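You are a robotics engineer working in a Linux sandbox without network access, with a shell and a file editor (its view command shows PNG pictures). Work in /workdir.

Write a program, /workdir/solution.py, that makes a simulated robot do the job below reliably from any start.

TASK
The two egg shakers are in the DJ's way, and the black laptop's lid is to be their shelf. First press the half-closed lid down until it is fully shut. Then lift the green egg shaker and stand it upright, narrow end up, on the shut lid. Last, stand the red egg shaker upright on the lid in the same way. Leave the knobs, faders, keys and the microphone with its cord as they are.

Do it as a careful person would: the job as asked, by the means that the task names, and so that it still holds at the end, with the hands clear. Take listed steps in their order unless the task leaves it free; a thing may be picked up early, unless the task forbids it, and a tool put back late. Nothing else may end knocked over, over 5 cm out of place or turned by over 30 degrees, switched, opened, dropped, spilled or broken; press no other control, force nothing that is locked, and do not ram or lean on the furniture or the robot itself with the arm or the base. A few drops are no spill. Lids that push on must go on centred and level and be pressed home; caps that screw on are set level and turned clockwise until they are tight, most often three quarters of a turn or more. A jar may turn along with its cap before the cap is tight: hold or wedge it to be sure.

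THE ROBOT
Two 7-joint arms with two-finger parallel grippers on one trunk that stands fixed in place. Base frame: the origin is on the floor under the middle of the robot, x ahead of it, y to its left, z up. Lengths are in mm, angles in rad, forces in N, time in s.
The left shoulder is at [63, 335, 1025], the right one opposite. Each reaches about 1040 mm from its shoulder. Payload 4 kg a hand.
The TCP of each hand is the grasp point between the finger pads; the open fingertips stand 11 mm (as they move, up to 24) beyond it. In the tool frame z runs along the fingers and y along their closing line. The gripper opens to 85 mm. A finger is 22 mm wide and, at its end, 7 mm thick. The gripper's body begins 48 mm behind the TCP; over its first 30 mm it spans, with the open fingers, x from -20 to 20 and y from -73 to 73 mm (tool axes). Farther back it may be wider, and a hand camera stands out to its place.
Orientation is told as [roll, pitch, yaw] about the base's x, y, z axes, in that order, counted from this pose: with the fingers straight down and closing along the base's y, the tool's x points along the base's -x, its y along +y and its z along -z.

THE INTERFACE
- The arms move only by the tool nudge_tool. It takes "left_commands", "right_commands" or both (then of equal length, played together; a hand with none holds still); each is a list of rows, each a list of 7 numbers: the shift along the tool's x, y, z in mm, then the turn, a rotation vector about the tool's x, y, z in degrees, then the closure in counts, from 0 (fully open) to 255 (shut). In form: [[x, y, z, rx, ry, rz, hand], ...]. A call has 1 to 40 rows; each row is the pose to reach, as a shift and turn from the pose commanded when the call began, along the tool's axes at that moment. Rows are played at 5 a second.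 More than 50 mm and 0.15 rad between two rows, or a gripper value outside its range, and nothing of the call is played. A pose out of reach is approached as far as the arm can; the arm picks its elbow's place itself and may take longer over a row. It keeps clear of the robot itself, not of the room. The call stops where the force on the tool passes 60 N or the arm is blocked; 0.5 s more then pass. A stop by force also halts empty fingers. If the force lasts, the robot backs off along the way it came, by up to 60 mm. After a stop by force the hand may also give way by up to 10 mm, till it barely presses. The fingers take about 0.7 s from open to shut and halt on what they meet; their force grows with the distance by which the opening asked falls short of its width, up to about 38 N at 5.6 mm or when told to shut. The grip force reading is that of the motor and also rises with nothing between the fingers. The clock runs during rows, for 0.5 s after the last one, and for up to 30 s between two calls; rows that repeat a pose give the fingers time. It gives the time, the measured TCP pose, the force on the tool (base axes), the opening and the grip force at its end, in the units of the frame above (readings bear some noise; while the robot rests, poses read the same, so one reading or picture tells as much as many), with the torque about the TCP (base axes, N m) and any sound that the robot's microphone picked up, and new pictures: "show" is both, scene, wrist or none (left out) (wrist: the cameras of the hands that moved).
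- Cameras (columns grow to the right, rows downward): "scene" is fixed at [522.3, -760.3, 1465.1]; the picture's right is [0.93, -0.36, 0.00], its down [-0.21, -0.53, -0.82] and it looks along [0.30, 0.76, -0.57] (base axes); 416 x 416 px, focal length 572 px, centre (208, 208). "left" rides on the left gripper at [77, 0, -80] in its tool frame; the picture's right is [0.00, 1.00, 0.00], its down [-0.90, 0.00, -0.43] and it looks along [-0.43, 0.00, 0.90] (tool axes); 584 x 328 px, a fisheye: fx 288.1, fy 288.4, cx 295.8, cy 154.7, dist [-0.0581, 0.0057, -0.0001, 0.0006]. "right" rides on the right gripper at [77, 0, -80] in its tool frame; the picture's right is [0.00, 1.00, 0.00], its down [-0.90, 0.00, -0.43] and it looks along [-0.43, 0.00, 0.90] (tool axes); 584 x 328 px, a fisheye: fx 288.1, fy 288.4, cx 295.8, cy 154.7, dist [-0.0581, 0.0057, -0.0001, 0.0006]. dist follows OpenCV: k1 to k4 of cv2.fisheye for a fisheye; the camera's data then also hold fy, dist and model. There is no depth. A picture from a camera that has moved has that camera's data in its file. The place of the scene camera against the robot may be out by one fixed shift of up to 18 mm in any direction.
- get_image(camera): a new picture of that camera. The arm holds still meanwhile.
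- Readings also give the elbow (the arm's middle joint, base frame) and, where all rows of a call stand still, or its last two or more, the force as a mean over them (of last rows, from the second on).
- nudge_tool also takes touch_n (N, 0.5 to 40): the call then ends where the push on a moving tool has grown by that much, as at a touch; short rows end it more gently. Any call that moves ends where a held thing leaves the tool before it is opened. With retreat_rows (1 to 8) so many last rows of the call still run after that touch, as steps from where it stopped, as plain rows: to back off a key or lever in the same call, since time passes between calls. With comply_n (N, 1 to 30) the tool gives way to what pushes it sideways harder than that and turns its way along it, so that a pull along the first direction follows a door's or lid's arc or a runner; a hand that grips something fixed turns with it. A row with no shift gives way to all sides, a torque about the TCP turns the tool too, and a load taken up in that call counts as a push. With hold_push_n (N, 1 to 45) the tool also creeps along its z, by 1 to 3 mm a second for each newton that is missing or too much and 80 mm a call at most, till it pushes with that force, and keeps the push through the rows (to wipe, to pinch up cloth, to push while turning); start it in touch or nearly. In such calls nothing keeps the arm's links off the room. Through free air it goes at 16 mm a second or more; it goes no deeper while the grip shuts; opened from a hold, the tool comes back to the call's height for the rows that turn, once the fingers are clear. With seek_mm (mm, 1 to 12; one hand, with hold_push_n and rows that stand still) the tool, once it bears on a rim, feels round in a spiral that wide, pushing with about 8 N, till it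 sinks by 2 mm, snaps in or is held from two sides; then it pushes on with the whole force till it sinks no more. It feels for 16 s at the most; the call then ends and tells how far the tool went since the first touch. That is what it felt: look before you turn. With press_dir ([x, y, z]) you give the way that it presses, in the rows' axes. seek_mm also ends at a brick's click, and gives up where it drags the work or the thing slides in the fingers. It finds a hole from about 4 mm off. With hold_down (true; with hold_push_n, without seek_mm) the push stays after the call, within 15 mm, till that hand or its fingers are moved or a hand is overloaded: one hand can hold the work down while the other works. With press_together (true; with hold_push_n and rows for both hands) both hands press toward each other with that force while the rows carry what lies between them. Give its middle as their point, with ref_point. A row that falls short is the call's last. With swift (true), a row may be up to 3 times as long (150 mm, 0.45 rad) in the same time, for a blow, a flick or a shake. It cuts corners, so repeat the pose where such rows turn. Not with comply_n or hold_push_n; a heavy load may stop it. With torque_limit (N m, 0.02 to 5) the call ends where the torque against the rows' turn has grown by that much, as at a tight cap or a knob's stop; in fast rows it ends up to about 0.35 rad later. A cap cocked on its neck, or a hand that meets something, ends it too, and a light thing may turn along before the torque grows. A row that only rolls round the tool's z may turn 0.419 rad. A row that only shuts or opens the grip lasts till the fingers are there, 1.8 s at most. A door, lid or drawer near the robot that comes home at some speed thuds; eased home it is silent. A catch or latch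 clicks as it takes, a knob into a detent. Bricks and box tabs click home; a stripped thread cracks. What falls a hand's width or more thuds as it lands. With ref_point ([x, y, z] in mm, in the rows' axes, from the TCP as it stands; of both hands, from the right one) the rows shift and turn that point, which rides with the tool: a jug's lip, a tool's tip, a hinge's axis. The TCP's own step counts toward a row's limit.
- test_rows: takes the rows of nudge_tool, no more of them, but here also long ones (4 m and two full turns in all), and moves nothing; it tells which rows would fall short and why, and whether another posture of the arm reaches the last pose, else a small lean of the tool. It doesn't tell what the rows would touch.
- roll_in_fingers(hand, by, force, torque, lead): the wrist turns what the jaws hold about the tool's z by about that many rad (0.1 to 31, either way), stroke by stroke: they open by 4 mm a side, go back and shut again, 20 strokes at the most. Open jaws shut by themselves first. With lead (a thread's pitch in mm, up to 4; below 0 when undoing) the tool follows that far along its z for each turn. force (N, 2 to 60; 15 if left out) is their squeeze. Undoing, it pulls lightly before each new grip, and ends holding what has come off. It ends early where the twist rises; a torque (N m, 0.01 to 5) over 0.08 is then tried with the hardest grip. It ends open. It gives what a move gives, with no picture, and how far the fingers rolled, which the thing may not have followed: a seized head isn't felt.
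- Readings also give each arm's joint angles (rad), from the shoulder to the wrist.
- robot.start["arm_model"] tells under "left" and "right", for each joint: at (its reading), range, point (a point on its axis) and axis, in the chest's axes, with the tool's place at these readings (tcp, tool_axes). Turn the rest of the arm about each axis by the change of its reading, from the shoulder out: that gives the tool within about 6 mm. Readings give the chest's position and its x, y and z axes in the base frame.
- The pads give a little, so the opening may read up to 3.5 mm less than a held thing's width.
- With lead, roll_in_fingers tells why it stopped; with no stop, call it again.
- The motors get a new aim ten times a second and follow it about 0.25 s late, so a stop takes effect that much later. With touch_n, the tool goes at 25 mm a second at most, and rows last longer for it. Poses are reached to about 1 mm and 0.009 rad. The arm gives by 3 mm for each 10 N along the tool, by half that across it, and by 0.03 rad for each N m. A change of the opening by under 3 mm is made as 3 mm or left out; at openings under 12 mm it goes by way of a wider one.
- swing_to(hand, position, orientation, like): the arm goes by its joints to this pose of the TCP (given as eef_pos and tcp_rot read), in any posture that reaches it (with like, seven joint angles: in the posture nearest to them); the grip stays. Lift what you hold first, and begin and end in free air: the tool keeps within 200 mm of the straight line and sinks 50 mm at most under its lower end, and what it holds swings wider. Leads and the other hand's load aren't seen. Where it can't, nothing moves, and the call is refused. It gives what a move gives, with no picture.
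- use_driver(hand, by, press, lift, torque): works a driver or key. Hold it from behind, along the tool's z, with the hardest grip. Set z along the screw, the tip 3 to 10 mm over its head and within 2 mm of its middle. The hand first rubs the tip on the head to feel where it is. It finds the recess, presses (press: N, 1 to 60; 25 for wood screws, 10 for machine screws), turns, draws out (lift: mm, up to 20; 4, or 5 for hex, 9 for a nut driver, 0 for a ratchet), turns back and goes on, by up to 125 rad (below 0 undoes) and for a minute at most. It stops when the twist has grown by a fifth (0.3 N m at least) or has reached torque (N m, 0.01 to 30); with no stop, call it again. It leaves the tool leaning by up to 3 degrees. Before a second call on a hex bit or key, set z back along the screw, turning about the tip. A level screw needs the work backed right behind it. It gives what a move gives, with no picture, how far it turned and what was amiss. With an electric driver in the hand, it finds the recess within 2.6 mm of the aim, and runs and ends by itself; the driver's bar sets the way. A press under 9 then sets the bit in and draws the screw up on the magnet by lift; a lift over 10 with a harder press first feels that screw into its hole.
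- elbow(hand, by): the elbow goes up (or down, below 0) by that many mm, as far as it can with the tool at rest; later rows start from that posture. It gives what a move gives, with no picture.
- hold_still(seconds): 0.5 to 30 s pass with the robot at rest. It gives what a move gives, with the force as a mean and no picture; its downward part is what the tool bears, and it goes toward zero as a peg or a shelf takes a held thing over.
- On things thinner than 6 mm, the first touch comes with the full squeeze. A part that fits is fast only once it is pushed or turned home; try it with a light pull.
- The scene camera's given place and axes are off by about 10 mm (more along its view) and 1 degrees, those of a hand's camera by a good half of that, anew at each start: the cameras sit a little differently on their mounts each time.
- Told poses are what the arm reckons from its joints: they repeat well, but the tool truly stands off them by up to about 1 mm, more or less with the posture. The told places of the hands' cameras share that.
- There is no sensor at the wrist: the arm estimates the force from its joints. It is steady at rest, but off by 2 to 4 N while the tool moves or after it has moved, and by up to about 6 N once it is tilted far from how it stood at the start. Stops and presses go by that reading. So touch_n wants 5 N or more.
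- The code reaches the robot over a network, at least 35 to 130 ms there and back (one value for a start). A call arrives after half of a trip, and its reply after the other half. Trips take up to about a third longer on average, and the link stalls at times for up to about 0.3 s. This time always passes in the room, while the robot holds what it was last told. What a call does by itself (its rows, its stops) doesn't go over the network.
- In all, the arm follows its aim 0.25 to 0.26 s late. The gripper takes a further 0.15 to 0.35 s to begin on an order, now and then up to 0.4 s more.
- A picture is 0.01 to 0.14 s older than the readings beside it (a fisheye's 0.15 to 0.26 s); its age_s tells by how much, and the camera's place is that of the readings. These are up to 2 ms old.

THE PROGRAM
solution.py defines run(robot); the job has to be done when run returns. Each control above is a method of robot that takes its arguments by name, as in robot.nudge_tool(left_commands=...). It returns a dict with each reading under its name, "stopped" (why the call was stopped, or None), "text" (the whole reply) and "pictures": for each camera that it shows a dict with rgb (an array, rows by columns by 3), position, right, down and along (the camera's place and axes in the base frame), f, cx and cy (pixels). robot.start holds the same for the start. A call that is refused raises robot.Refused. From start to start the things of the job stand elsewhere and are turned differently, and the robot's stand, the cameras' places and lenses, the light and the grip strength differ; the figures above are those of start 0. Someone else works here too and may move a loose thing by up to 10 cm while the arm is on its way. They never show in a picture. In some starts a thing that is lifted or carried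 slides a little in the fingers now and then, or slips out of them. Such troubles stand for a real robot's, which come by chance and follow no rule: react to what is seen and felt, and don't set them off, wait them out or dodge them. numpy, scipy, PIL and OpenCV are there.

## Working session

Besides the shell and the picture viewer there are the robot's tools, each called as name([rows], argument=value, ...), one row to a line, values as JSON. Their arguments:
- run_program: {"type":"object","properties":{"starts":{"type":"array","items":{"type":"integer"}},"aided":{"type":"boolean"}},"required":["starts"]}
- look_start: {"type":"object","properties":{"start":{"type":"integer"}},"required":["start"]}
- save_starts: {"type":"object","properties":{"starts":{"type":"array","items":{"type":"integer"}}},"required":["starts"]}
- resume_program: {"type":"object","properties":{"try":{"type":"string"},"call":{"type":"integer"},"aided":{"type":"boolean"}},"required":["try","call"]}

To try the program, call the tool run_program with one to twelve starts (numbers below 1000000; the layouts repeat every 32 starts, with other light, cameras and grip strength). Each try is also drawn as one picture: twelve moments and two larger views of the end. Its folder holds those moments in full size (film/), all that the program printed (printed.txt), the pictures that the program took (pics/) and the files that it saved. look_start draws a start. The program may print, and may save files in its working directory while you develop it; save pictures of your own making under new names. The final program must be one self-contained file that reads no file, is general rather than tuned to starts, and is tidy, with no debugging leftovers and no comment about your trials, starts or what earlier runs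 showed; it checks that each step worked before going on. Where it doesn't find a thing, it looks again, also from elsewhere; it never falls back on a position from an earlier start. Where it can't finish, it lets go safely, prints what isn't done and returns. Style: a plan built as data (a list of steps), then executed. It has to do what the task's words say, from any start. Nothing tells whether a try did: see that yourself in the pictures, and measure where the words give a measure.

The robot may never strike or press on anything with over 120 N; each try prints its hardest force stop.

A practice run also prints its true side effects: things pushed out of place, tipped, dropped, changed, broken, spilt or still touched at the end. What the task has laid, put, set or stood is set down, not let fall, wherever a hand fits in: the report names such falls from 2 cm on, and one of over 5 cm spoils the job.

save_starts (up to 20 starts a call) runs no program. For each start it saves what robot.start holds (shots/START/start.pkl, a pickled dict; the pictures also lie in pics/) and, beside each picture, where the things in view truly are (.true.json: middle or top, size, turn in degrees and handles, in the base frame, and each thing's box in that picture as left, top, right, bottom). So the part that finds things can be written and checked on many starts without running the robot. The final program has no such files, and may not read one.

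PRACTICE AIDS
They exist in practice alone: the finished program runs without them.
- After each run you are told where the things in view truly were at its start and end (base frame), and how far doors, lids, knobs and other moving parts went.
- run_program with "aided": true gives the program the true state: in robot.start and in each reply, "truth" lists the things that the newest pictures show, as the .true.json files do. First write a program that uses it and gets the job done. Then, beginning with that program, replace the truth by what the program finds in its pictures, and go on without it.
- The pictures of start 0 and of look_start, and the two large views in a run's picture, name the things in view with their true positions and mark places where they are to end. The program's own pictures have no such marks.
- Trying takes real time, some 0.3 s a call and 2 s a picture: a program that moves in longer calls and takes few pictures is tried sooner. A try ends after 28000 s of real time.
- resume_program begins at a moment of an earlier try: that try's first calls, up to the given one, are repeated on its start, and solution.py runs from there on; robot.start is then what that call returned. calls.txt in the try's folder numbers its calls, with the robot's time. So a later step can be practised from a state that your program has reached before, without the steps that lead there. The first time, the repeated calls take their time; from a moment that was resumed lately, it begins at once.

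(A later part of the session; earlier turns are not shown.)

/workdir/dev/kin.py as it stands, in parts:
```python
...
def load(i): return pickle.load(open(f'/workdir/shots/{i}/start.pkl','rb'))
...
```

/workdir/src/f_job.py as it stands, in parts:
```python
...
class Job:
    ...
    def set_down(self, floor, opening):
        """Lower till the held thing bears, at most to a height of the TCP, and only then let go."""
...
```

```bash
cd /workdir; python3 dev/brief.py 016; tail -30 runs/016_start52/notes.txt; cat runs/016_start52/printed.txt; cat runs/016_start52/calls.txt | tail -20
```

```text
016_start47 sw31..63 swings 1 deck q0.68 z798.6 lap 31 q0.5 press 29.95 lap 3 q0.53 |g 25/0.0 g40.0 d-0.88 i0.32/2 |r 30/0.0 g40.0 d-0.52 i0.16/2
016_start48 sw28..64 swings 1 deck q0.69 z799.6 lap 31 q0.6 press 29.32 lap 4 q0.46 |g 25/0.0 g41.1 d1.23 i0.3/2 |r 35/0.0 g39.2 d2.44 i0.22/2
016_start49 sw5..64 swings 3 deck q0.7 z799.7 lap 29 q0.66 press 28.33 lap 0 q0.81 |g 35/0.0 g40.0 d0.29 i0.2/2 |r 45/0.0 g39.6 !#50): the held thing left the tool; the com i0.21/2 |r 90/1.0 c70:7 g56.8 d5.28 d5.28 i0.27/2 |r 70/0.0 g38.8 REF d5.67 d5.67 i0.18/2
016_start51 sw24..65 swings 1 deck q0.62 z801.0 lap 31 q0.54 press 28.38 lap 4 q0.43 |g 25/0.0 c70:31 i0.26/2 |g 25/0.0 g39.9 d-0.61 i0.19/2 |r 35/0.0 g42.0 d0.9 i0.18/2
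016_start52 sw30..67 swings 1 deck q0.74 z800.9 lap 30 q0.57 press 28.06 lap 4 q0.46 |g 30/0.0 g39.5 d-0.63 d51.4 d51.5
016_start53 sw5..67 swings 1 deck q0.67 z801.0 lap 31 q0.37 press 28.74 lap 4 q0.47 |g 35/0.0 g40.3 d-0.33 i0.21/2 |r 50/0.0 c70:4 c45:5 c45:5 c0:5 g42.2 d1.82 i0.22/2
laptop Slab(origin=array([934.88, -29.26, 800.9 ]), yaw=np.float64(-0.7859464316102609), angle=np.float64(0.5275763807046607)) 0.57
   #15 nudge 26.7 [ 876.  -49. 1002.] gap 0.0 sw 47 [ 0.13  1.09 -0.87  0.62  0.96  0.94 -0.34] 
   #16 nudge 32.8 [854. -71. 869.] gap 0.0 sw 38 [ 0.04  1.12 -0.72  1.01  1.09  0.6  -0.62] 
   #17 nudge 36.1 [854. -72. 855.] gap 0.0 sw 37 [ 0.04  1.13 -0.69  1.03  1.1   0.55 -0.65] stopped in row 14 (right hand): the force on the tool changed by as much as was asked; the
   #18 nudge 37.6 [817. -83. 956.] gap 0.0 sw 38 [-0.02  0.95 -0.78  1.12  1.02  0.68 -0.61] 
press 28.06 stopped in row 14 (right hand): the force on the t
   #19 nudge 39.4 [ 756. -148. 1078.] gap 85.0 sw 49 [-0.45  0.81 -1.18  1.32  0.85  0.68 -0.15] 
   #21 nudge 40.8 [ 819. -144. 1044.] gap 85.0 sw 65 [-0.27  1.07 -1.26  0.81  0.78  1.04  0.33] 
laptop Slab(origin=array([931.23, -27.42, 800.9 ]), yaw=np.float64(-0.7989613349490396), angle=np.float64(0.06518462634344663)) 0.46
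plan green 30.0 0.0 85.0 [842.97  -8.   857.9 ] [0. 0. 1.] 0.25
   #23 nudge 43.6 [ 637. -118.  962.] gap 85.0 sw 32 [-0.2   0.65 -0.9   1.64  0.94  0.68 -0.74] 
close_in 70 [ 0.49  0.23 -0.23]
   #25 nudge 44.7 [ 650. -112.  933.] gap 85.0 sw 32 [-0.15  0.71 -0.84  1.62  0.98  0.65 -0.77] 
close_in 45 [ 0.61 -0.24  0.66]
   #27 nudge 45.8 [ 651. -113.  935.] gap 85.0 sw 32 [-0.15  0.71 -0.84  1.62  0.98  0.66 -0.76] 
close_in 45 [0.4  0.27 0.16]
   #29 nudge 49.1 [ 671. -106.  884.] gap 85.0 sw 30 [-0.08  0.79 -0.72  1.61  1.08  0.56 -0.85] 
close_in 0 [0.77 0.25 1.35]
   #31 nudge 51.9 [ 670. -105.  884.] gap 39.5 sw 31 [-0.08  0.79 -0.74  1.61  1.1   0.57 -0.87] 
grip 39.5
   #32 nudge 53.0 [ 671. -105.  915.] gap 39.5 sw 32 [-0.11  0.76 -0.79  1.57  1.02  0.63 -0.79] 
   #33 nudge 56.2 [838.  -9. 888.] gap 39.5 sw 47 [ 0.21  1.22 -0.83  0.61  0.94  0.99 -0.35] 
   #34 nudge 61.1 [839.  -8. 862.] gap 39.5 sw 45 [ 0.2   1.23 -0.8   0.66  0.95  0.93 -0.39] 
set_down -0.63 None
   #35 nudge 62.8 [839.  -9. 862.] gap 39.5 sw 45 [ 0.21  1.24 -0.8   0.64  0.94  0.94 -0.38] stopped in row 5 (right hand): the force on the tool changed by as much as was asked; the 
set_down 51.4 stopped in row 5 (right hand): the force on the tool changed
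   #36 nudge 64.5 [839.  -9. 862.] gap 39.5 sw 45 [ 0.21  1.23 -0.79  0.65  0.93  0.94 -0.38] stopped in row 6 (right hand): the force on the tool changed by as much as was asked; the 
set_down 51.5 stopped in row 6 (right hand): the force on the tool changed
   #37 nudge 66.1 [839.  -9. 862.] gap 59.8 sw 45 [ 0.21  1.23 -0.79  0.65  0.93  0.94 -0.38] 
   #38 nudge 70.1 [806. -21. 941.] gap 59.8 sw 43 [ 0.16  1.07 -0.8   0.78  0.89  0.99 -0.41] 
Done: find the egg shakers and the controller.
Done: press the laptop's lid shut.
Stopped: nothing bears the egg shaker where it was to be set down.
Not done: stand the green egg shaker on the lid; stand the red egg shaker on the lid; check the shelf with the hand clear.
19 39.4 s nudge_tool
20 39.5 s get_image
21 40.8 s nudge_tool
22 40.9 s get_image
23 43.6 s nudge_tool
24 43.7 s get_image
25 44.7 s nudge_tool
26 44.8 s get_image
27 45.8 s nudge_tool
28 45.9 s get_image
29 49.1 s nudge_tool
30 49.2 s get_image
31 51.9 s nudge_tool
32 53.0 s nudge_tool
33 56.2 s nudge_tool
34 61.1 s nudge_tool
35 62.8 s nudge_tool
36 64.5 s nudge_tool
37 66.1 s nudge_tool
38 70.1 s nudge_tool
```

```bash
cd /workdir; cat src/a_head.py src/d_arm.py src/e_plan.py
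```

```text
"""Shut the laptop's lid, then stand the green and the red egg shaker upright on it.

Lengths are in mm and angles in rad. The right arm does all the work, guided by its hand camera.
"""
from contextlib import suppress
from dataclasses import dataclass
from itertools import product
from typing import Sequence

import cv2
import numpy as np
from scipy.ndimage import map_coordinates
from scipy.optimize import least_squares, minimize
from scipy.spatial.transform import Rotation

UP = np.array([0.0, 0.0, 1.0])
FINGERS_DOWN = np.diag([-1.0, 1.0, -1.0])

# An egg shaker's radius along its axis, from the flat foot to the narrow end.
EGG_PROFILE = np.array([(-28, 9.0), (-25, 13.0), (-19, 17.7), (-12, 19.7), (-5, 20.5), (3, 18.9), (11, 17.4),
                        (18, 14.5), (24, 10.2), (27.5, 6.0)])
EGG_FOOT = 28.0
EGG_WAIST = -5.0

# The laptop and the DJ controller; heights count from the table's top.
LID_WIDTH, LID_DEPTH, LID_THICKNESS, HINGE_HEIGHT = 360.0, 234.0, 5.0, 24.0
DECK_HALF_WIDTH, DECK_FRONT, DECK_BACK, DECK_HEIGHT = 175.0, -136.0, 70.0, 36.0
WHEEL_OFFSET, WHEEL_RADIUS, WHEEL_HEIGHT = 118.0, 54.0, 51.0
LID_TOP = HINGE_HEIGHT + LID_THICKNESS

# What the hand stays above, in the controller's axes: left, right, near, far, height.
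KEEP_OUT = [
    (-178, 178, -139, 73, DECK_HEIGHT),
    (-178, 178, -130, -73, 42),  # keys
    (-51, 51, -132, 62, 58),  # knobs and faders
    (-82, -58, -125, -52, 54),  # tempo faders
    (154, 178, -125, -52, 54),
    (-700, -182, 125, 700, 110),  # the mixer
]

# The arm.
UPPER_ARM, FOREARM, HAND_LENGTH = 421.0, 314.0, 310.0
ELBOW_OUT = np.radians(40)
FULLY_OPEN = 85.0
CAMERA_SEAT, CAMERA_AIM = np.array([77.0, 0.0, -80.0]), np.array([-0.25, 0.0, 0.97])
SAFE_HEIGHT, TURNING_HEIGHT = 140.0, 260.0


class Trouble(Exception):
    """A step cannot be finished."""


# ---------------------------------------------------------------- geometry

def unit(vector):
    return np.asarray(vector, float) / np.linalg.norm(vector)


def level(heading):
    """The horizontal unit vector of a heading."""
    return np.stack([np.cos(heading), np.sin(heading), np.zeros_like(heading)], -1)


def heading_of(vector):
    return np.arctan2(vector[..., 1], vector[..., 0])


def attitude(heading, tilt):
    """Tool axes with the fingers tilted from straight down toward a heading, the camera on top."""
    ahead = level(float(heading))
    x = np.cos(tilt) * ahead + np.sin(tilt) * UP
    z = np.sin(tilt) * ahead - np.cos(tilt) * UP
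    return np.column_stack([x, np.cross(z, x), z])


def rolled(axes, angle):
    return axes @ Rotation.from_rotvec([0, 0, angle]).as_matrix()


def lean_of(axis):
    return np.arccos(np.clip(axis[2], -1, 1))


def turn_between(axes, other):
    return np.arccos(np.clip((np.sum(axes * other, (-2, -1)) - 1) / 2, -1, 1))


def pose_error(pose, goal):
    """The shift and the turn that lead from a pose to a goal, both in mm."""
    return np.r_[goal[0] - pose[0], HAND_LENGTH * Rotation.from_matrix(goal[1] @ pose[1].T).as_rotvec()]


def through(poses, step, turn=0.12):
    """The straight way from the first of these poses through the others, in even steps and turns."""
    path = []
    for (start, axes), (end, end_axes) in zip(poses, poses[1:]):
        twist = Rotation.from_matrix(axes.T @ end_axes).as_rotvec()
        count = int(max(np.linalg.norm(end - start) / step, np.linalg.norm(twist) / turn)) + 1
        path += [(start + share * (end - start), axes @ Rotation.from_rotvec(share * twist).as_matrix())
                 for share in np.arange(1, count + 1) / count]
    return path


def raised(pose, height):
    return pose[0] + height * UP, pose[1]


def backed_off(pose, distance):
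    """A pose drawn back along the fingers and a little upward."""
    return pose[0] - distance * pose[1][:, 2] + distance / 4 * UP, pose[1]


# ---------------------------------------------------------------- the arm

class Arm:
    """The right arm: its model, its latest readings and its moves. A pose is (TCP, tool axes)."""

    def __init__(self, robot):
        self.robot, self.reply, self.opening = robot, robot.start, FULLY_OPEN
        self.mount = np.zeros(6)
        self.leftmost = np.pi
        model = robot.start["arm_model"]["right"]
        chest, origin = np.array(robot.start["chest axes"]).T, np.array(robot.start["chest position"])
        self.rest, self.limits = np.array(model["at"]), np.array(model["range"]).T
        self.pivots = np.array(model["point"]) @ chest.T + origin
        self.hinges = np.array([unit(axis) for axis in model["axis"]]) @ chest.T
        self.rest_pose = chest @ model["tcp"] + origin, chest @ np.array(model["tool_axes"]).T
        self.shoulder = self.pivots[1]

    # ---- readings

    @property
    def pose(self):
        axes = Rotation.from_euler("xyz", self.reply["right_tcp_rot"]).as_matrix() @ FINGERS_DOWN
        return np.array(self.reply["right_eef_pos"], float), axes

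    @property
    def joints(self):
        return np.array(self.reply["right_joint angles"])

    @property
    def gap(self):
        return self.reply["right_finger_gap"]

    def is_at(self, pose):
        return np.linalg.norm(self.pose[0] - pose[0]) < 6 and turn_between(self.pose[1], pose[1]) < 0.05

    def view(self):
        picture = self.robot.get_image(camera="right")["pictures"]["right"]
        return View(picture, (*self.pose, self.gap), self.mount)

    # ---- the model

    def bearing(self, point):
        return heading_of(point - self.shoulder)

    def chain(self, joints):
        """The tool's pose at these joint angles, with a point on each joint's axis and that axis."""
        turn, shift, pivots, hinges = np.eye(3), np.zeros(3), [], []
        turns = Rotation.from_rotvec(self.hinges * (joints - self.rest)[:, None]).as_matrix()
        for joint, pivot, hinge in zip(turns, self.pivots, self.hinges):
            pivots.append(turn @ pivot + shift)
            hinges.append(turn @ hinge)
            shift, turn = shift + turn @ (pivot - joint @ pivot), turn @ joint
        return (turn @ self.rest_pose[0] + shift, turn @ self.rest_pose[1]), np.array(pivots), np.array(hinges)

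    def posture(self, pose):
        """The joint angles nearest to a pose with the elbow up and to the right, and whether they meet it."""
        def errors(joints):
            present, pivots, _ = self.chain(joints)
            elbow, wrist = pivots[[3, 5]] - self.shoulder
            right = unit(np.cross(wrist, UP))
            swivel = np.arctan2(elbow @ right, elbow @ np.cross(right, unit(wrist)))
            return np.r_[pose_error(present, pose), 10 * (swivel - ELBOW_OUT)]

        low, high = self.limits[0] + 0.2, self.limits[1] - 0.2
        low[1] = 0.05
        first = [self.bearing(pose[0]) - 0.8, 0.6, -0.9, 1.4, 0.5, 1.0, 0.0]
        best = least_squares(errors, first, bounds=(low, high), max_nfev=60)
        return best.x, np.linalg.norm(best.fun[:6]) < 2 and abs(best.fun[6]) < 3

    def reaches(self, tcp, axes, furthest=706):
        """Whether the wrist lies neither too far, nor too near, nor toward the microphone on the left."""
        wrist = tcp - HAND_LENGTH * axes[..., 2] - self.shoulder
        stretch = np.linalg.norm(wrist, axis=-1)
        spread = (UPPER_ARM ** 2 + stretch ** 2 - FOREARM ** 2) / (2 * UPPER_ARM * stretch)
        steepness = np.arcsin(wrist[..., 2] / stretch) + np.arccos(np.clip(spread, -1, 1))
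        return (300 < stretch) & (stretch < furthest) & (steepness < 1.5) & (heading_of(wrist) < self.leftmost)

    def elbow_strays(self, *poses):
        """Whether following these poses by least joint motion would bring the elbow near the microphone."""
        joints = self.joints
        for pose in through([self.pose, *poses], 35):
            present, pivots, hinges = self.chain(joints)
            if (pivots[3] - self.shoulder) @ level(self.leftmost + np.pi / 2) > -20:
                return True
            rates = np.c_[np.cross(hinges, present[0] - pivots), HAND_LENGTH * hinges]
            joints = joints + rates @ np.linalg.solve(rates.T @ rates + 200 * np.eye(6), pose_error(present, pose))
        return False

    def overhead(self, pose, height):
        """A pose lifted to a height, and drawn in or out as far as the reach needs it."""
        tcp, outward = np.r_[pose[0][:2], max(height, pose[0][2])], level(self.bearing(pose[0]))
        shifts = [shift for shift in range(-300, 301, 10) if self.reaches(tcp + shift * outward, pose[1])]
        return tcp + min(shifts, key=abs, default=0) * outward, pose[1]

    def vantage(self, target, floor, distance, tilt, veer=0.0, roll=0.0):
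        """A reachable pose above a floor that shows a target from about this distance and tilt, or None."""
        for change, further in product(sorted(np.arange(-0.8, 0.81, 0.04), key=abs), range(0, 121, 15)):
            axes = rolled(attitude(self.bearing(target) + veer, tilt + change), roll)
            tcp = target - axes @ (CAMERA_SEAT + (distance + further) * CAMERA_AIM)
            if tilt + change < 1.15 and tcp[2] > floor and self.reaches(tcp, axes):
                return tcp, axes
        return None

    # ---- moves; each gives why it stopped, or None

    def move(self, *poses, step=35.0, settle=0, **options):
        """Go straight through poses, so many mm a row, at the opening now wanted."""
        path = through([self.pose, *poses], step) + [poses[-1]] * settle
        closure = 3 * (FULLY_OPEN - self.opening)
        while path:
            (tcp, axes), part, path = self.pose, path[:40], path[40:]
            rows = [np.r_[(place - tcp) @ axes, Rotation.from_matrix(axes.T @ turn).as_rotvec(degrees=True), closure]
                    for place, turn in part]
            self.reply = self.robot.nudge_tool(right_commands=np.array(rows).tolist(), **options)
            if self.reply["stopped"] or not self.is_at(part[-1]):
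                break
        return self.reply["stopped"]

    def grip(self, opening):
        self.opening = opening
        return self.move(self.pose, settle=2)

    def swing(self, pose):
        """Go to a pose by the joints. Where that is refused, make most of the way in rows first."""
        joints, _ = self.posture(pose)
        angles = Rotation.from_matrix(pose[1] @ FINGERS_DOWN).as_euler("xyz")
        goal = dict(hand="right", position=pose[0].tolist(), orientation=angles.tolist(), like=joints.tolist())
        try:
            self.reply = self.robot.swing_to(**goal)
        except self.robot.Refused:
            note("REFUSED swing")
            way = zip(np.linspace(self.pose[0], pose[0], 6), np.linspace(self.joints, joints, 6))
            if not self.move(*[(tcp, self.chain(posture)[0][1]) for tcp, posture in way][1:]):
                with suppress(self.robot.Refused):
                    self.reply = self.robot.swing_to(**goal)
        return self.reply["stopped"]

# ---------------------------------------------------------------- ways to hold and move an egg

def grid(*axes):
    return np.array(list(product(*axes)), float)


def hand_shape(gap):
    """Points on the fingers, the gripper's body, the camera and the wrist, in tool axes."""
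    tip, inner = finger_reach(gap), gap / 2
    half = np.r_[grid((-11, 0, 11), (inner, inner + 7), (tip, tip - 12, tip - 24)),
                 grid((-14, 14), (inner + 22,), (tip - 38, tip - 50)),
                 grid((-20, 20), (25, 50, 73), (-48, -78)),
                 grid((55, 78, 100), (8, 25), (-72, -95, -120)),
                 grid((-65,), (10, 30), (-90, -135))]
    ring = 47 * level(np.arange(12) * np.pi / 6)
    return np.concatenate([half, half * [1, -1, 1]] + [ring - back * UP for back in (78, 115, 150, 190, 240, 300)])


@dataclass
class Hold:
    """How an egg sits between the fingers: its centre and axis in tool axes, and its width there."""
    centre: np.ndarray
    axis: np.ndarray
    width: float
    cost: float


def holds(skews, angles):
    """Holds with the egg's axis at these angles (degrees) to the pads' faces and to the fingers."""
    found = []
    for (depth, cost), skew, angle in product(((11, 0.0), (15, 0.5)), np.radians(skews), np.radians(angles)):
        axis = np.array([np.cos(skew) * np.sin(angle), np.sin(skew), -np.cos(skew) * np.cos(angle)])
        centre = np.array([-1, 0, depth]) - EGG_WAIST * np.cos(skew) ** 2 * axis
        width = egg_extent(axis[1]) + egg_extent(-axis[1])
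        insecure = 2.5 * np.sin(2 * skew) ** 2 + 1.2 * abs(np.sin(skew)) + 0.5 * max(0.35 - abs(angle), 0)
        found.append(Hold(centre, axis, width, cost + insecure))
    return found


SQUARE_HOLDS = holds([0], range(10, 75, 5))
OTHER_HOLDS = (holds([0], range(80, 171, 10)) + holds([0, -20, 20, -40, 40], range(-130, -39, 15))
               + holds([-20, 20, -40, 40], range(40, 176, 15)) + holds([-65, 65], range(-150, 151, 60))
               + holds([-90, 90], [90]))


@dataclass
class Reach:
    """A tool pose at an egg, with the opening at which the fingers go in or out there."""
    pose: tuple
    opening: float
    cost: float


@dataclass
class Transfer:
    hold: Hold
    pick: Reach
    place: Reach
    goal: Egg
    cost: float


class Planner:
    """Chooses how to take one egg and where to put it, clear of everything else on the table."""

    def __init__(self, arm, deck, laptop, others):
        self.arm, self.deck, self.laptop, self.others = arm, deck, laptop, others

    def clearance(self, points):
        """How high points stand above what is beneath them."""
        along, back, height = np.moveaxis(self.deck.local(points), -1, 0)
        on_laptop = np.all(abs(self.laptop.local(points)[..., :2]) < [LID_WIDTH / 2 + 4, LID_DEPTH / 2 + 4], -1)
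        tops = [top * ((left < along) & (along < right) & (near < back) & (back < far))
                for left, right, near, far, top in KEEP_OUT]
        tops += [LID_TOP * on_laptop, WHEEL_HEIGHT * (np.hypot(abs(along) - WHEEL_OFFSET, back) < WHEEL_RADIUS + 5)]
        for egg in self.others:
            beside = np.linalg.norm((points - egg.centre)[..., :2], axis=-1) < 38
            tops.append((self.deck.local(egg.centre)[2] + 38) * beside)
        return height - np.max(tops, 0)

    def hand_clearance(self, tcp, axes, gap):
        return self.clearance(tcp[..., None, :] + hand_shape(gap) @ np.swapaxes(axes, -1, -2)).min(-1)

    def reach(self, egg, hold, openings, shunned=()):
        """The easiest tool pose that has this hold on an egg, or None."""
        aligned = Rotation.align_vectors([egg.axis], [hold.axis])[0]
        axes = (Rotation.from_rotvec(np.outer(np.radians(np.arange(0, 360, 5)), egg.axis)) * aligned).as_matrix()
        tcp = egg.centre - axes @ hold.centre
        fit = self.arm.reaches(tcp + 25 * UP, axes, 722) & self.arm.reaches(tcp - 60 * axes[..., 2] + 15 * UP, axes, 722)
        fit &= axes[:, 2, 2] < -0.25
        if not fit.any():
            return None
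        tcp, axes, choices = tcp[fit], axes[fit], []
        awkward = turn_between(axes, attitude(self.arm.bearing(egg.centre), 0.4))
        awkward += 1.0 * ~self.arm.reaches(tcp + 25 * UP, axes)
        awkward += sum(2.0 * (turn_between(axes, other) < 0.3) for other in shunned)
        closed = self.hand_clearance(tcp, axes, hold.width)
        for rank, opening in enumerate(openings):
            room = np.minimum(closed, self.hand_clearance(tcp, axes, opening))
            cost = np.where(room > 1, awkward + 0.3 * rank + 0.3 * np.maximum(5 - room, 0), np.inf)
            choices.append(Reach((tcp[cost.argmin()], axes[cost.argmin()]), opening, cost.min()))
        return min((choice for choice in choices if choice.cost < np.inf), key=lambda choice: choice.cost, default=None)

    def transfer(self, egg, goals, choice_of_holds, shunned=()):
        """The easiest way to bring an egg into one of these (pose, cost) goals in one hold, or None."""
        goals = [(goal, cost) for goal, cost in goals
                 if all(np.linalg.norm(goal.centre - other.centre) > 90 for other in self.others)]
        choices = []
        for hold in choice_of_holds:
            pick = self.reach(egg, hold, (FULLY_OPEN, hold.width + 16), shunned)
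            for goal, cost in goals if pick else []:
                place = self.reach(goal, hold, (hold.width + 22, hold.width + 12))
                if place:
                    choices.append(Transfer(hold, pick, place, goal, hold.cost + pick.cost + place.cost + cost))
        choices.sort(key=lambda choice: choice.cost)
        return next((choice for choice in choices[:60]
                     if all(self.arm.posture(end.pose)[1] for end in (choice.pick, choice.place))), None)

    def plan(self, egg, along, shunned):
        """Stand the egg on the lid near a spot; failing that, put it where that can be done next."""
        shelf = [(Egg(self.laptop.point(spot, -50, LID_TOP + EGG_FOOT), UP), abs(spot - along) / 100)
                 for spot in range(-120, 121, 40)]
        wheels = [self.deck.point(side * WHEEL_OFFSET, 0, WHEEL_HEIGHT) for side in (-1, 1)]
        standing = shelf + [(Egg(wheel + EGG_FOOT * UP, UP), 2.0) for wheel in wheels
                            if not (egg.upright and np.linalg.norm(egg.centre - wheel) < 70)]
        direct = self.transfer(egg, standing, SQUARE_HOLDS, shunned)
        if direct and direct.cost < 6:
            return direct
        stopovers = []
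        rests = wheels + [self.laptop.point(-90, -55, LID_TOP)]
        for rest, veer, dip in product(rests, np.radians([-140, -100, -50, 0, 50, 100, 140]), (0.0, 0.4)):
            lying = Egg(rest + 20 * UP, unit(level(self.arm.bearing(rest) + veer) - dip * UP))
            onward = self.transfer(lying, standing[1::2] + standing[-2:], SQUARE_HOLDS[6:13])
            if onward or np.linalg.norm(rest - self.arm.shoulder) < np.linalg.norm(egg.centre - self.arm.shoulder) - 50:
                stopovers.append((lying, onward.cost if onward else 8.0))
        return self.transfer(egg, standing + stopovers, SQUARE_HOLDS + OTHER_HOLDS, shunned)

    def carry_path(self, start, transfer):
        """The lowest straight way from a lift to above the goal that clears everything, or None."""
        around = np.r_[[np.zeros(3)], 26 * level(np.arange(8) * np.pi / 4)]
        for extra in (0, 20, 45, 70):
            ends = raised(start, 30 + extra), raised(transfer.place.pose, 26 + extra)
            tcp, axes = (np.array(part) for part in zip(*through(ends, 10)))
            drop = egg_extent(-(axes @ transfer.hold.axis)[:, 2])
            undersides = tcp + axes @ transfer.hold.centre - np.outer(drop, UP)
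            if (self.clearance(undersides[:, None] + around).min() > 12
                    and self.hand_clearance(tcp, axes, transfer.hold.width).min() > 12):
                return ends
        return None
```

```bash
cd /workdir; cat src/f_job.py src/z_debug.py; cat build.sh
```

```text
# ---------------------------------------------------------------- the steps

SHELF_SPOTS = {"green": -80, "red": 40}


class Job:
    """What is known of the table, and the steps that change it."""

    def __init__(self, robot):
        self.robot, self.arm = robot, Arm(robot)
        self.deck = self.laptop = None
        self.eggs, self.shunned = {}, []

    @property
    def table(self):
        return self.deck.origin[2]

    # ---- getting about and looking

    def travel(self, pose, **options):
        """Go to a pose in free air: over the top, and by the joints where tool or elbow have far to turn."""
        arm, ends, floor = self.arm, (self.arm.pose, pose), self.table + SAFE_HEIGHT
        far = np.linalg.norm((pose[0] - ends[0][0])[:2]) > 80
        by_way_of = [arm.overhead(end, floor) for end in ends if far and end[0][2] < floor]
        if turn_between(ends[0][1], pose[1]) > 1.5 or arm.elbow_strays(*by_way_of, pose):
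            lift, high = (arm.overhead(end, self.table + TURNING_HEIGHT) for end in ends)
            stopped = arm.move(lift) or arm.swing(high) or arm.move(pose, **options)
        else:
            stopped = arm.move(*by_way_of, pose, **options)
        if stopped and "left the tool" not in stopped:
            raise Trouble(f"the arm met something on its way ({stopped})")

    def look(self, target, *vantages):
        """Pictures of a target from those vantages (distance, tilt, veer, roll) that can be reached."""
        self.arm.opening, views = FULLY_OPEN, []
        for vantage in vantages:
            pose = self.arm.vantage(target, self.table + SAFE_HEIGHT + 2, *vantage)
            if pose:
                self.travel(pose, settle=1)
                views.append(self.arm.view())
        return views

    def glimpse_eggs(self):
        """Both eggs roughly, from the first pictures or else with the hand drawn aside and turned."""
        arm, (tcp, axes) = self.arm, self.arm.pose
        scene, hand = (self.robot.start["pictures"][camera] for camera in ("scene", "right"))
        pair = find_pair([View(scene), View(hand, (tcp, axes, arm.gap))], arm.shoulder)
        for shift, veer in (([-60, 0, 30], 0.0), ([-60, -100, 30], 0.5), ([-120, -200, 30], -0.6)):
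            if pair is None:
                arm.move((tcp + shift, rolled(attitude(veer, 0.3), np.pi)), settle=1)
                scene = self.robot.get_image(camera="scene")["pictures"]["scene"]
                pair = find_pair([View(scene), arm.view()], arm.shoulder)
        if pair is None:
            raise Trouble("the egg shakers are not to be seen")
        return pair

    def expect_deck(self, green, red):
        """The controller's rough pose, from the eggs that stand on its two jog wheels."""
        middle = (green.centre + red.centre) / 2 - (WHEEL_HEIGHT + EGG_FOOT) * UP
        across = red.centre - green.centre
        self.deck = Slab(middle, heading_of(across * np.sign(across @ level(self.arm.bearing(middle) - np.pi / 2))))
        self.arm.leftmost = self.arm.bearing(self.deck.point(-WHEEL_OFFSET, 0, 0)) + 0.2

    def find_laptop(self, around):
        """The laptop and its lid's angle, from more and more vantages till the outline fits."""
        views = []
        for vantage in ((420, 0.8, 0.25), (360, 0.7, 0.45), (460, 0.7, 0.1), (330, 0.9, 0.3)):
            views += self.look(around.point(0, 0, LID_TOP + 100 * np.sin(around.angle)), vantage)
            if len(views) >= 2:
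                laptop, quality = fit_laptop(views, around, [130, 130, 0.45, 0.5])
                note("laptop", laptop, quality)
                if quality > 0.18:
                    return laptop
        raise Trouble("the laptop is not to be seen")

    def inspect(self, colour, near):
        """An egg's pose from close pictures taken from different sides, or None."""
        views, best = [], None
        for vantage in ((210, 0.3, 0.0), (210, 0.8, 0.45), (220, 0.5, 0.8), (260, 0.6, 0.1)):
            views += self.look(near, vantage)
            egg = find_egg(views, colour, near, 130)
            if egg and len(egg.seen) >= 2:
                best = egg
                note("inspect", colour, egg.centre, egg.axis, egg.misfit, len(egg.seen))
                if egg.misfit < 0.5:
                    break
        return best

    def search(self, colour, near):
        """Look for an egg where it was last known, then over the lid, the controller and the table."""
        places = [near, self.laptop.point(0, -40, LID_TOP)]
        places += [self.deck.point(along, back, DECK_HEIGHT) for along, back in ((0, 40), (-100, 60), (100, 60), (0, -120))]
        for place, vantage in product(places, ((320, 0.5, 0.1), (320, 0.75, 0.5))):
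            glimpse = find_egg(self.look(np.r_[place[:2], self.table + 40], vantage), colour, place, 450)
            egg = glimpse and abs(glimpse.centre[2] - self.table - 50) < 90 and self.inspect(colour, glimpse.centre)
            if egg:
                return egg
        raise Trouble(f"the {colour} egg shaker is not to be seen")

    def locate(self, colour, near):
        return self.inspect(colour, near) or self.search(colour, near)

    # ---- handling an egg

    def close_in(self, colour, transfer):
        """Bring the open fingers round the egg, watching it on the way. Gives whether they got there."""
        arm, egg, (tcp, axes) = self.arm, self.eggs[colour], transfer.pick.pose
        arm.opening, shift = FULLY_OPEN, np.zeros(3)
        for distance in (70, 45, 45):
            self.travel(backed_off((tcp + shift, axes), distance), settle=1)
            shift = egg_shift(arm.view(), colour, egg)
            note("close_in", distance, shift)
            if shift is None or np.linalg.norm(shift) > 10:
                break
        else:
            arm.opening = transfer.pick.opening
            if arm.move((tcp + shift, axes), step=5, settle=1, touch_n=9) or not arm.is_at((tcp + shift, axes)):
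                self.shunned.append(axes)
            else:
                shift = egg_shift(arm.view(), colour, egg)
                note("close_in", 0, shift)
                if shift is None or np.linalg.norm(shift) < 12:
                    return True
        arm.move(backed_off(arm.pose, 60), step=15)
        return False

    def holding(self):
        """Whether an egg is between the shut fingers; after a stop they first get time to come to rest."""
        if self.arm.reply["stopped"]:
            self.arm.grip(0)
        return self.arm.gap > 25

    def carry(self, planner, transfer):
        """Lift the held egg and bring it above its goal. Gives whether it is still held."""
        arm, above = self.arm, raised(transfer.place.pose, 26)
        path = planner.carry_path(arm.pose, transfer)
        straight = path and turn_between(arm.pose[1], above[1]) < 1.5 and not arm.elbow_strays(*path, above)
        stopped = arm.move(path[0] if straight else raised(arm.pose, 30), step=15)
        if not stopped and self.holding():
            stopped = arm.move(path[1], above, step=18) if straight else self.travel(above, step=18)
        if stopped and self.holding():
            raise Trouble(f"the egg shaker met something on its way ({stopped})")
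        return self.holding()

    def set_down(self, floor, opening):
        """Lower till the held thing bears, at most to a height of the TCP, and only then let go."""
        arm = self.arm
        for probe in range(4):
            tcp, axes = arm.pose
            touched = arm.move((np.r_[tcp[:2], floor - 8], axes), step=1.5, touch_n=6)
            note("set_down", arm.pose[0][2] - floor, touched and touched[:60])
            if not touched or arm.pose[0][2] < floor + 3 or (probe > 0 and arm.pose[0][2] > tcp[2] - 2):
                break
        if touched or arm.gap < 10:
            arm.grip(opening)
        return bool(touched)

    def move_egg(self, colour, planner, transfer):
        """Take an egg and set it down at its goal. Gives whether that was done, and where to look for it."""
        arm = self.arm
        if not self.close_in(colour, transfer):
            return False, self.eggs[colour].centre
        arm.grip(0)
        note("grip", arm.gap)
        if abs(arm.gap - transfer.hold.width) > 6:
            self.shunned.append(arm.pose[1])
            arm.grip(transfer.pick.opening)
            arm.move(backed_off(arm.pose, 60), step=15)
            return False, self.eggs[colour].centre
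        if not self.carry(planner, transfer):
            print(f"The {colour} egg shaker slipped out of the fingers; looking for it.")
            arm.move(arm.overhead(arm.pose, self.table + SAFE_HEIGHT))
            return False, np.r_[arm.pose[0][:2], self.table + 50]
        if not self.set_down(transfer.place.pose[0][2], transfer.place.opening):
            raise Trouble("nothing bears the egg shaker where it was to be set down")
        arm.move(backed_off(arm.pose, 30), raised(backed_off(arm.pose, 65), 15), step=12)
        return True, transfer.goal.centre

    def on_shelf(self, egg):
        along, back, height = self.laptop.local(egg.centre)
        return (egg.upright and abs(along) < LID_WIDTH / 2 - 25 and abs(back) < LID_DEPTH / 2 - 25
                and abs(height - LID_TOP - EGG_FOOT) < 7)

    # ---- the steps

    def survey(self):
        """Turn the hand camera to the front, calibrate it, and find the eggs and the controller."""
        arm, pair = self.arm, self.glimpse_eggs()
        self.expect_deck(*pair)
        bearing = arm.bearing(self.deck.point(WHEEL_OFFSET, 0, 0))
        aside, ahead = (np.r_[(arm.shoulder + radius * level(bearing - 0.12))[:2], self.table + 295] for radius in (420, 560))
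        if arm.move((aside, arm.pose[1])) or arm.swing(arm.overhead((ahead, attitude(bearing, 0.4)), 0)):
            raise Trouble("the arm met something as it turned")
        middle, views = (pair[0].centre + pair[1].centre) / 2, []
        for vantages in ([(310, 0.7, 0.2), (280, 0.35, 0.1, 0.5), (280, 0.35, 0.1, -0.9), (270, 0.1, 0.4)],
                         [(360, 0.5, 0.4), (240, 0.5, 0.0, -0.5)]):
            views += self.look(middle, *vantages)
            mount = calibrate_mount(views)
            if mount is None:
                continue
            for view in views:
                view.remount(mount)
            eggs = [find_egg(views, colour, egg.centre, 170, UP) for colour, egg in zip(SHELF_SPOTS, pair)]
            if all(egg and len(egg.seen) >= 2 for egg in eggs):
                arm.mount = refine_mount(views, mount, eggs)
                self.eggs = {colour: fit_egg(egg.seen, egg.centre, UP) for colour, egg in zip(SHELF_SPOTS, eggs)}
                self.expect_deck(*self.eggs.values())
                self.deck, quality = fit_deck(views, self.deck)
                note("survey", mount, arm.mount, [e.centre for e in self.eggs.values()], self.deck, quality)
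                if quality > 0.4:
                    return
        raise Trouble("the hand camera does not show the egg shakers and the controller")

    def shut_lid(self):
        """Lead the lid down with the shut fingers till it bears, then see that it stays there."""
        arm = self.arm
        self.laptop = self.find_laptop(Slab(self.deck.point(0, 300, 0), self.deck.yaw, 0.5))
        for _ in range(3):
            laptop = self.laptop
            angles = np.r_[np.arange(laptop.angle + 0.03, 0.07, -0.05), 0.07]
            arc = [laptop.point(*on_lid(-20, 190, angle)) + 8 * UP for angle in angles]
            arc.insert(0, arc[0] + 45 * UP)
            tools = [attitude(arm.bearing(arc[-1]), tilt) for tilt in np.radians(np.arange(15, 66))]
            axes = next((each for each in tools if arm.reaches(np.array(arc) - 24 * each[:, 2], each).all()), None)
            if axes is None:
                raise Trouble("the lid is out of reach")
            poses = [(tip - finger_reach(0) * axes[:, 2], axes) for tip in arc]
            arm.opening = 0
            self.travel(poses[0])
            arm.move(*poses[1:], step=12, touch_n=15)
            bears = arm.move(raised(arm.pose, -40), step=2, touch_n=10)
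            lowest = (arm.pose[0] + hand_shape(0) @ axes.T)[:, 2].min()
            arm.move(backed_off(arm.pose, 15), raised(backed_off(arm.pose, 60), 40))
            note("press", lowest - self.table, bears and bears[:50])
            self.laptop = self.find_laptop(Slab(laptop.origin, laptop.yaw))
            if bears and abs(lowest - self.table - LID_TOP) < 7 and self.laptop.angle < 0.14:
                if np.linalg.norm(self.laptop.origin - laptop.origin) < 20:
                    self.laptop = Slab(laptop.origin, laptop.yaw)
                return
        raise Trouble("the lid does not stay shut")

    def shelve(self, colour):
        """Move an egg, again from wherever it ends up, till it is seen standing where it was set down."""
        self.shunned = []
        for _ in range(10):
            others = [egg for name, egg in self.eggs.items() if name != colour]
            planner = Planner(self.arm, self.deck, self.laptop, others)
            transfer = planner.plan(self.eggs[colour], SHELF_SPOTS[colour], self.shunned)
            if transfer is None:
                raise Trouble(f"the fingers cannot get at the {colour} egg shaker")
            note("plan", colour, np.degrees(np.arctan2(transfer.hold.axis[0], -transfer.hold.axis[2])), transfer.hold.axis[1], transfer.pick.opening, transfer.goal.centre, transfer.goal.axis, transfer.cost)
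            placed, near = self.move_egg(colour, planner, transfer)
            self.eggs[colour] = egg = self.locate(colour, near)
            if placed and self.on_shelf(egg) and np.linalg.norm(egg.centre - near) < 25:
                return
        raise Trouble(f"the {colour} egg shaker would not stand on the lid")

    def finish(self):
        """With the hand clear above the table, see that both eggs stand on the lid; mend what doesn't."""
        for _ in range(2):
            middle = np.mean([egg.centre for egg in self.eggs.values()], 0)
            views = self.look(middle, (260, 0.85, 0.4), (320, 0.55, 0.2))
            seen = {colour: find_egg(views, colour, egg.centre, 40) for colour, egg in self.eggs.items()}
            doubtful = [colour for colour, egg in seen.items() if not (egg and self.on_shelf(egg))]
            if not doubtful:
                return
            for colour in doubtful:
                self.eggs[colour] = self.locate(colour, self.eggs[colour].centre)
                if not self.on_shelf(self.eggs[colour]):
                    self.shelve(colour)
        raise Trouble("the egg shakers are not seen standing on the lid")

    def let_go(self):
        """Set down whatever is held and draw the hand back."""
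        arm = self.arm
        if arm.opening == 0 and arm.gap > 10:
            self.set_down(self.table + 10, arm.gap + 20)
        if self.deck and arm.pose[0][2] < self.table + SAFE_HEIGHT:
            arm.move(backed_off(arm.pose, 70), step=12, touch_n=15)


PLAN = [
    ("find the egg shakers and the controller", Job.survey, ()),
    ("press the laptop's lid shut", Job.shut_lid, ()),
    ("stand the green egg shaker on the lid", Job.shelve, ("green",)),
    ("stand the red egg shaker on the lid", Job.shelve, ("red",)),
    ("check the shelf with the hand clear", Job.finish, ()),
]


def run(robot):
    job = Job(robot)
    for number, (words, step, arguments) in enumerate(PLAN):
        try:
            step(job, *arguments)
        except (Trouble, robot.Refused) as trouble:
            print(f"Stopped: {trouble}.")
            print("Not done: " + "; ".join(words for words, _, _ in PLAN[number:]) + ".")
            with suppress(robot.Refused):
                job.let_go()
            return
        print(f"Done: {words}.")


import pickle, time
np.set_printoptions(precision=2, suppress=True, linewidth=250)
NOTES = open("notes.txt", "w"); LOG = []
def note(*a):
    print(*[round(float(x), 2) if isinstance(x, (float, np.floating)) else x for x in a], file=NOTES, flush=True)
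def swivel(arm, q):
    elbow, wrist = arm.chain(q)[1][[3, 5]] - arm.shoulder; right = unit(np.cross(wrist, UP))
    return np.degrees(np.arctan2(elbow @ right, elbow @ np.cross(right, unit(wrist))))
DROP = False
class Spy:
    def __init__(self, robot): self.r = robot; self.start = robot.start; self.Refused = robot.Refused; self.arm = Arm(robot); g = np.random.default_rng(int(robot.start['pictures']['scene']['rgb'].sum())); self.carries = 0; self.which = g.integers(1, 3); self.share = g.uniform(0.1, 0.8); self.tip = np.array([0, 0, g.choice([-1, 1]) * g.uniform(0, 60)])
    def __getattr__(self, name):
        def call(**k):
            rows = k.get('right_commands')
            if DROP and rows and rows[0][6] == 255 and LOG[-1][2].get('right_finger_gap', 0) > 30 and np.linalg.norm(rows[-1][:3]) > 140:
                self.carries += 1
                if self.carries == self.which:
                    n = max(1, int(self.share * len(rows))); note('DROP', self.which, n, len(rows), self.tip)
                    w = self.tip; tw = Rotation.from_rotvec
                    part = [list(x) for x in rows[:n + 3]]
                    for i, x in enumerate(part):
                        x[3:6] = (tw(x[3:6], degrees=True) * tw(w * min(1, (i + 1) / 4), degrees=True)).as_rotvec(degrees=True).tolist() if n >= 4 else x[3:6]
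                        if i >= n: x[6] = 100.
                    r = self.r.nudge_tool(right_commands=part, swift=True); LOG.append(('inject', k, r))
                    for rows in [[0, 0, 0, 0, 0, 0, 100]] * 2 + [[0, 0, -20, 0, 0, 0, 100], [0, 0, -40, 0, 0, 0, 100]], [[0, 0, 0, 0, 0, 0, 255]] * 3:
                        r = self.r.nudge_tool(right_commands=rows); LOG.append(('inject', k, r))
                    return dict(r, stopped='the held thing left the tool')
            r = getattr(self.r, name)(**k); LOG.append((name, k, r))
            if name != 'get_image':
                q = np.array(r['right_joint angles'])
                note('   #%d' % len(LOG), name[:5], r['time_s'], np.round(r['right_eef_pos']), 'gap', r['right_finger_gap'], 'sw %.0f' % swivel(self.arm, q), q, (r['stopped'] or '')[:90])
            return r
        return call
_run = run
def run(robot):
    try: _run(Spy(robot))
    finally: pickle.dump(LOG, open('log.pkl', 'wb'))
cd /workdir; cat src/a_head.py src/b_see.py src/c_egg.py src/d_arm.py src/e_plan.py src/f_job.py src/z_debug.py > solution.py; python3 -m py_compile solution.py; wc -l solution.py
```

```bash
cd /workdir; python3 - <<'E'
import pickle, numpy as np
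L=pickle.load(open('runs/016_start52/log.pkl','rb'))
for i in range(31,38):
    n,k,r=L[i]
    print('#',i+1,n,{a:b for a,b in k.items() if a!='right_commands'}, len(k.get('right_commands',[])), np.round(k['right_commands'][-1],1) if 'right_commands' in k else '')
    print([l for l in r['text'].split('\n') if not l.startswith('left') and 'chest' not in l])
E
```

```text
# 32 nudge_tool {} 3 [ 15.1   0.  -25.9   0.    0.    0.  255. ]
['time_s: 53.0', 'right_eef_pos: [670.6, -105.3, 914.8]', 'right_tcp_rot: [0.0, 0.529, -2.799]', 'right_contact_force: [0.2, 1.8, -2.6]', 'right_moment: [-0.05, -0.06, -0.12]', 'right_finger_gap: 39.5', 'right_grasp_force: 33.8', 'right_joint angles: [-0.108, 0.763, -0.794, 1.574, 1.025, 0.634, -0.794]', 'right_elbow: [345.0, -367.8, 1332.0]', "right joints allow a turn about the tool's z of: [3.84, -4.014]"]
# 33 nudge_tool {} 12 [ 1.513e+02 -3.370e+01  1.184e+02  2.000e-01 -3.000e-01 -3.000e-01
  2.550e+02]
['time_s: 56.2', 'right_eef_pos: [838.2, -9.1, 887.6]', 'right_tcp_rot: [0.0, 0.524, -2.789]', 'right_contact_force: [0.5, -1.4, -1.5]', 'right_moment: [0.2, 0.06, 0.08]', 'right_finger_gap: 39.5', 'right_grasp_force: 33.7', 'right_joint angles: [0.211, 1.215, -0.826, 0.611, 0.937, 0.995, -0.353]', 'right_elbow: [446.0, -254.9, 1175.9]', "right joints allow a turn about the tool's z of: [2.793, -3.491]"]
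# 34 nudge_tool {'touch_n': 6} 22 [-16.3   0.   28.3   0.    0.    0.  255. ]
['time_s: 61.1', 'right_eef_pos: [838.8, -8.5, 862.3]', 'right_tcp_rot: [-0.004, 0.531, -2.793]', 'right_contact_force: [-0.8, -0.8, 4.2]', 'right_moment: [0.29, -0.04, -0.03]', 'right_finger_gap: 39.5', 'right_grasp_force: 33.7', 'right_joint angles: [0.201, 1.234, -0.803, 0.658, 0.946, 0.93, -0.386]', 'right_elbow: [449.1, -258.1, 1168.9]', "right joints allow a turn about the tool's z of: [2.793, -3.491]"]
# 35 nudge_tool {'touch_n': 6} 40 [-3.01e+01  2.00e-01  5.12e+01  0.00e+00  0.00e+00  0.00e+00  2.55e+02]
['time_s: 62.8', 'right_eef_pos: [839.2, -8.6, 862.3]', 'right_tcp_rot: [-0.004, 0.526, -2.793]', 'right_contact_force: [-0.3, -0.2, -0.3]', 'right_moment: [0.1, -0.08, -0.08]', 'right_finger_gap: 39.5', 'right_grasp_force: 33.9', 'right_joint angles: [0.206, 1.236, -0.799, 0.644, 0.937, 0.941, -0.375]', 'right_elbow: [449.0, -256.0, 1167.0]', "right joints allow a turn about the tool's z of: [2.793, -3.491]", "stopped in row 5 (right hand): the force on the tool changed by as much as was asked; the commanded pose now lies on the row's line, as far along as the tool got"]
# 36 nudge_tool {'touch_n': 6} 40 [-2.98e+01  2.00e-01  5.14e+01  0.00e+00  0.00e+00  0.00e+00  2.55e+02]
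['time_s: 64.5', 'right_eef_pos: [838.9, -8.8, 862.4]', 'right_tcp_rot: [-0.002, 0.526, -2.793]', 'right_contact_force: [1.3, 0.5, -0.4]', 'right_moment: [0.02, 0.21, -0.06]', 'right_finger_gap: 39.5', 'right_grasp_force: 34.0', 'right_joint angles: [0.206, 1.234, -0.794, 0.646, 0.932, 0.939, -0.375]', 'right_elbow: [448.9, -256.1, 1167.9]', "right joints allow a turn about the tool's z of: [2.793, -3.491]", "stopped in row 6 (right hand): the force on the tool changed by as much as was asked; the commanded pose now lies on the row's line, as far along as the tool got"]
# 37 nudge_tool {} 3 [ 0.   0.   0.   0.   0.   0.  76.5]
['time_s: 66.1', 'right_eef_pos: [838.7, -8.6, 861.9]', 'right_tcp_rot: [-0.002, 0.526, -2.793]', 'right_contact_force: [0.9, 1.3, -1.6]', 'right_mean force: [1.04, 1.08, -1.37]', 'right_moment: [0.0, 0.19, -0.14]', 'right_finger_gap: 59.8', 'right_grasp_force: 0.0', 'right_joint angles: [0.206, 1.234, -0.794, 0.649, 0.932, 0.937, -0.377]', 'right_elbow: [448.9, -256.1, 1167.9]', "right joints allow a turn about the tool's z of: [2.793, -3.491]"]
# 38 nudge_tool {'touch_n': 15} 8 [  8.8  -0.  -85.1   0.    0.    0.   76.5]
['time_s: 70.1', 'right_eef_pos: [806.3, -21.2, 941.0]', 'right_tcp_rot: [-0.004, 0.526, -2.793]', 'right_contact_force: [0.0, -0.1, 0.6]', 'right_moment: [0.0, 0.16, -0.02]', 'right_finger_gap: 59.8', 'right_grasp_force: 0.1', 'right_joint angles: [0.159, 1.066, -0.803, 0.784, 0.885, 0.991, -0.41]', 'right_elbow: [423.1, -280.0, 1232.0]', "right joints allow a turn about the tool's z of: [3.142, -3.491]"]
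```

```bash
cd /workdir; python3 - <<'E'
p='src/f_job.py'; s=open(p).read()
s=s.replace('"""Lower till the held thing bears, at most to a height of the TCP, and only then let go."""','"""Lower till the held thing bears, with the TCP at about this height, and only then let go."""')
s=s.replace("floor - 8]","floor - 24]")
s=s.replace("self.set_down(self.table + 10, arm.gap + 20)","self.set_down(self.table + 20, arm.gap + 20)")
open(p,'w').write(s)
E
sh build.sh; grep -n "^DROP" solution.py
```

```text
1096 solution.py
1068:DROP = False
```

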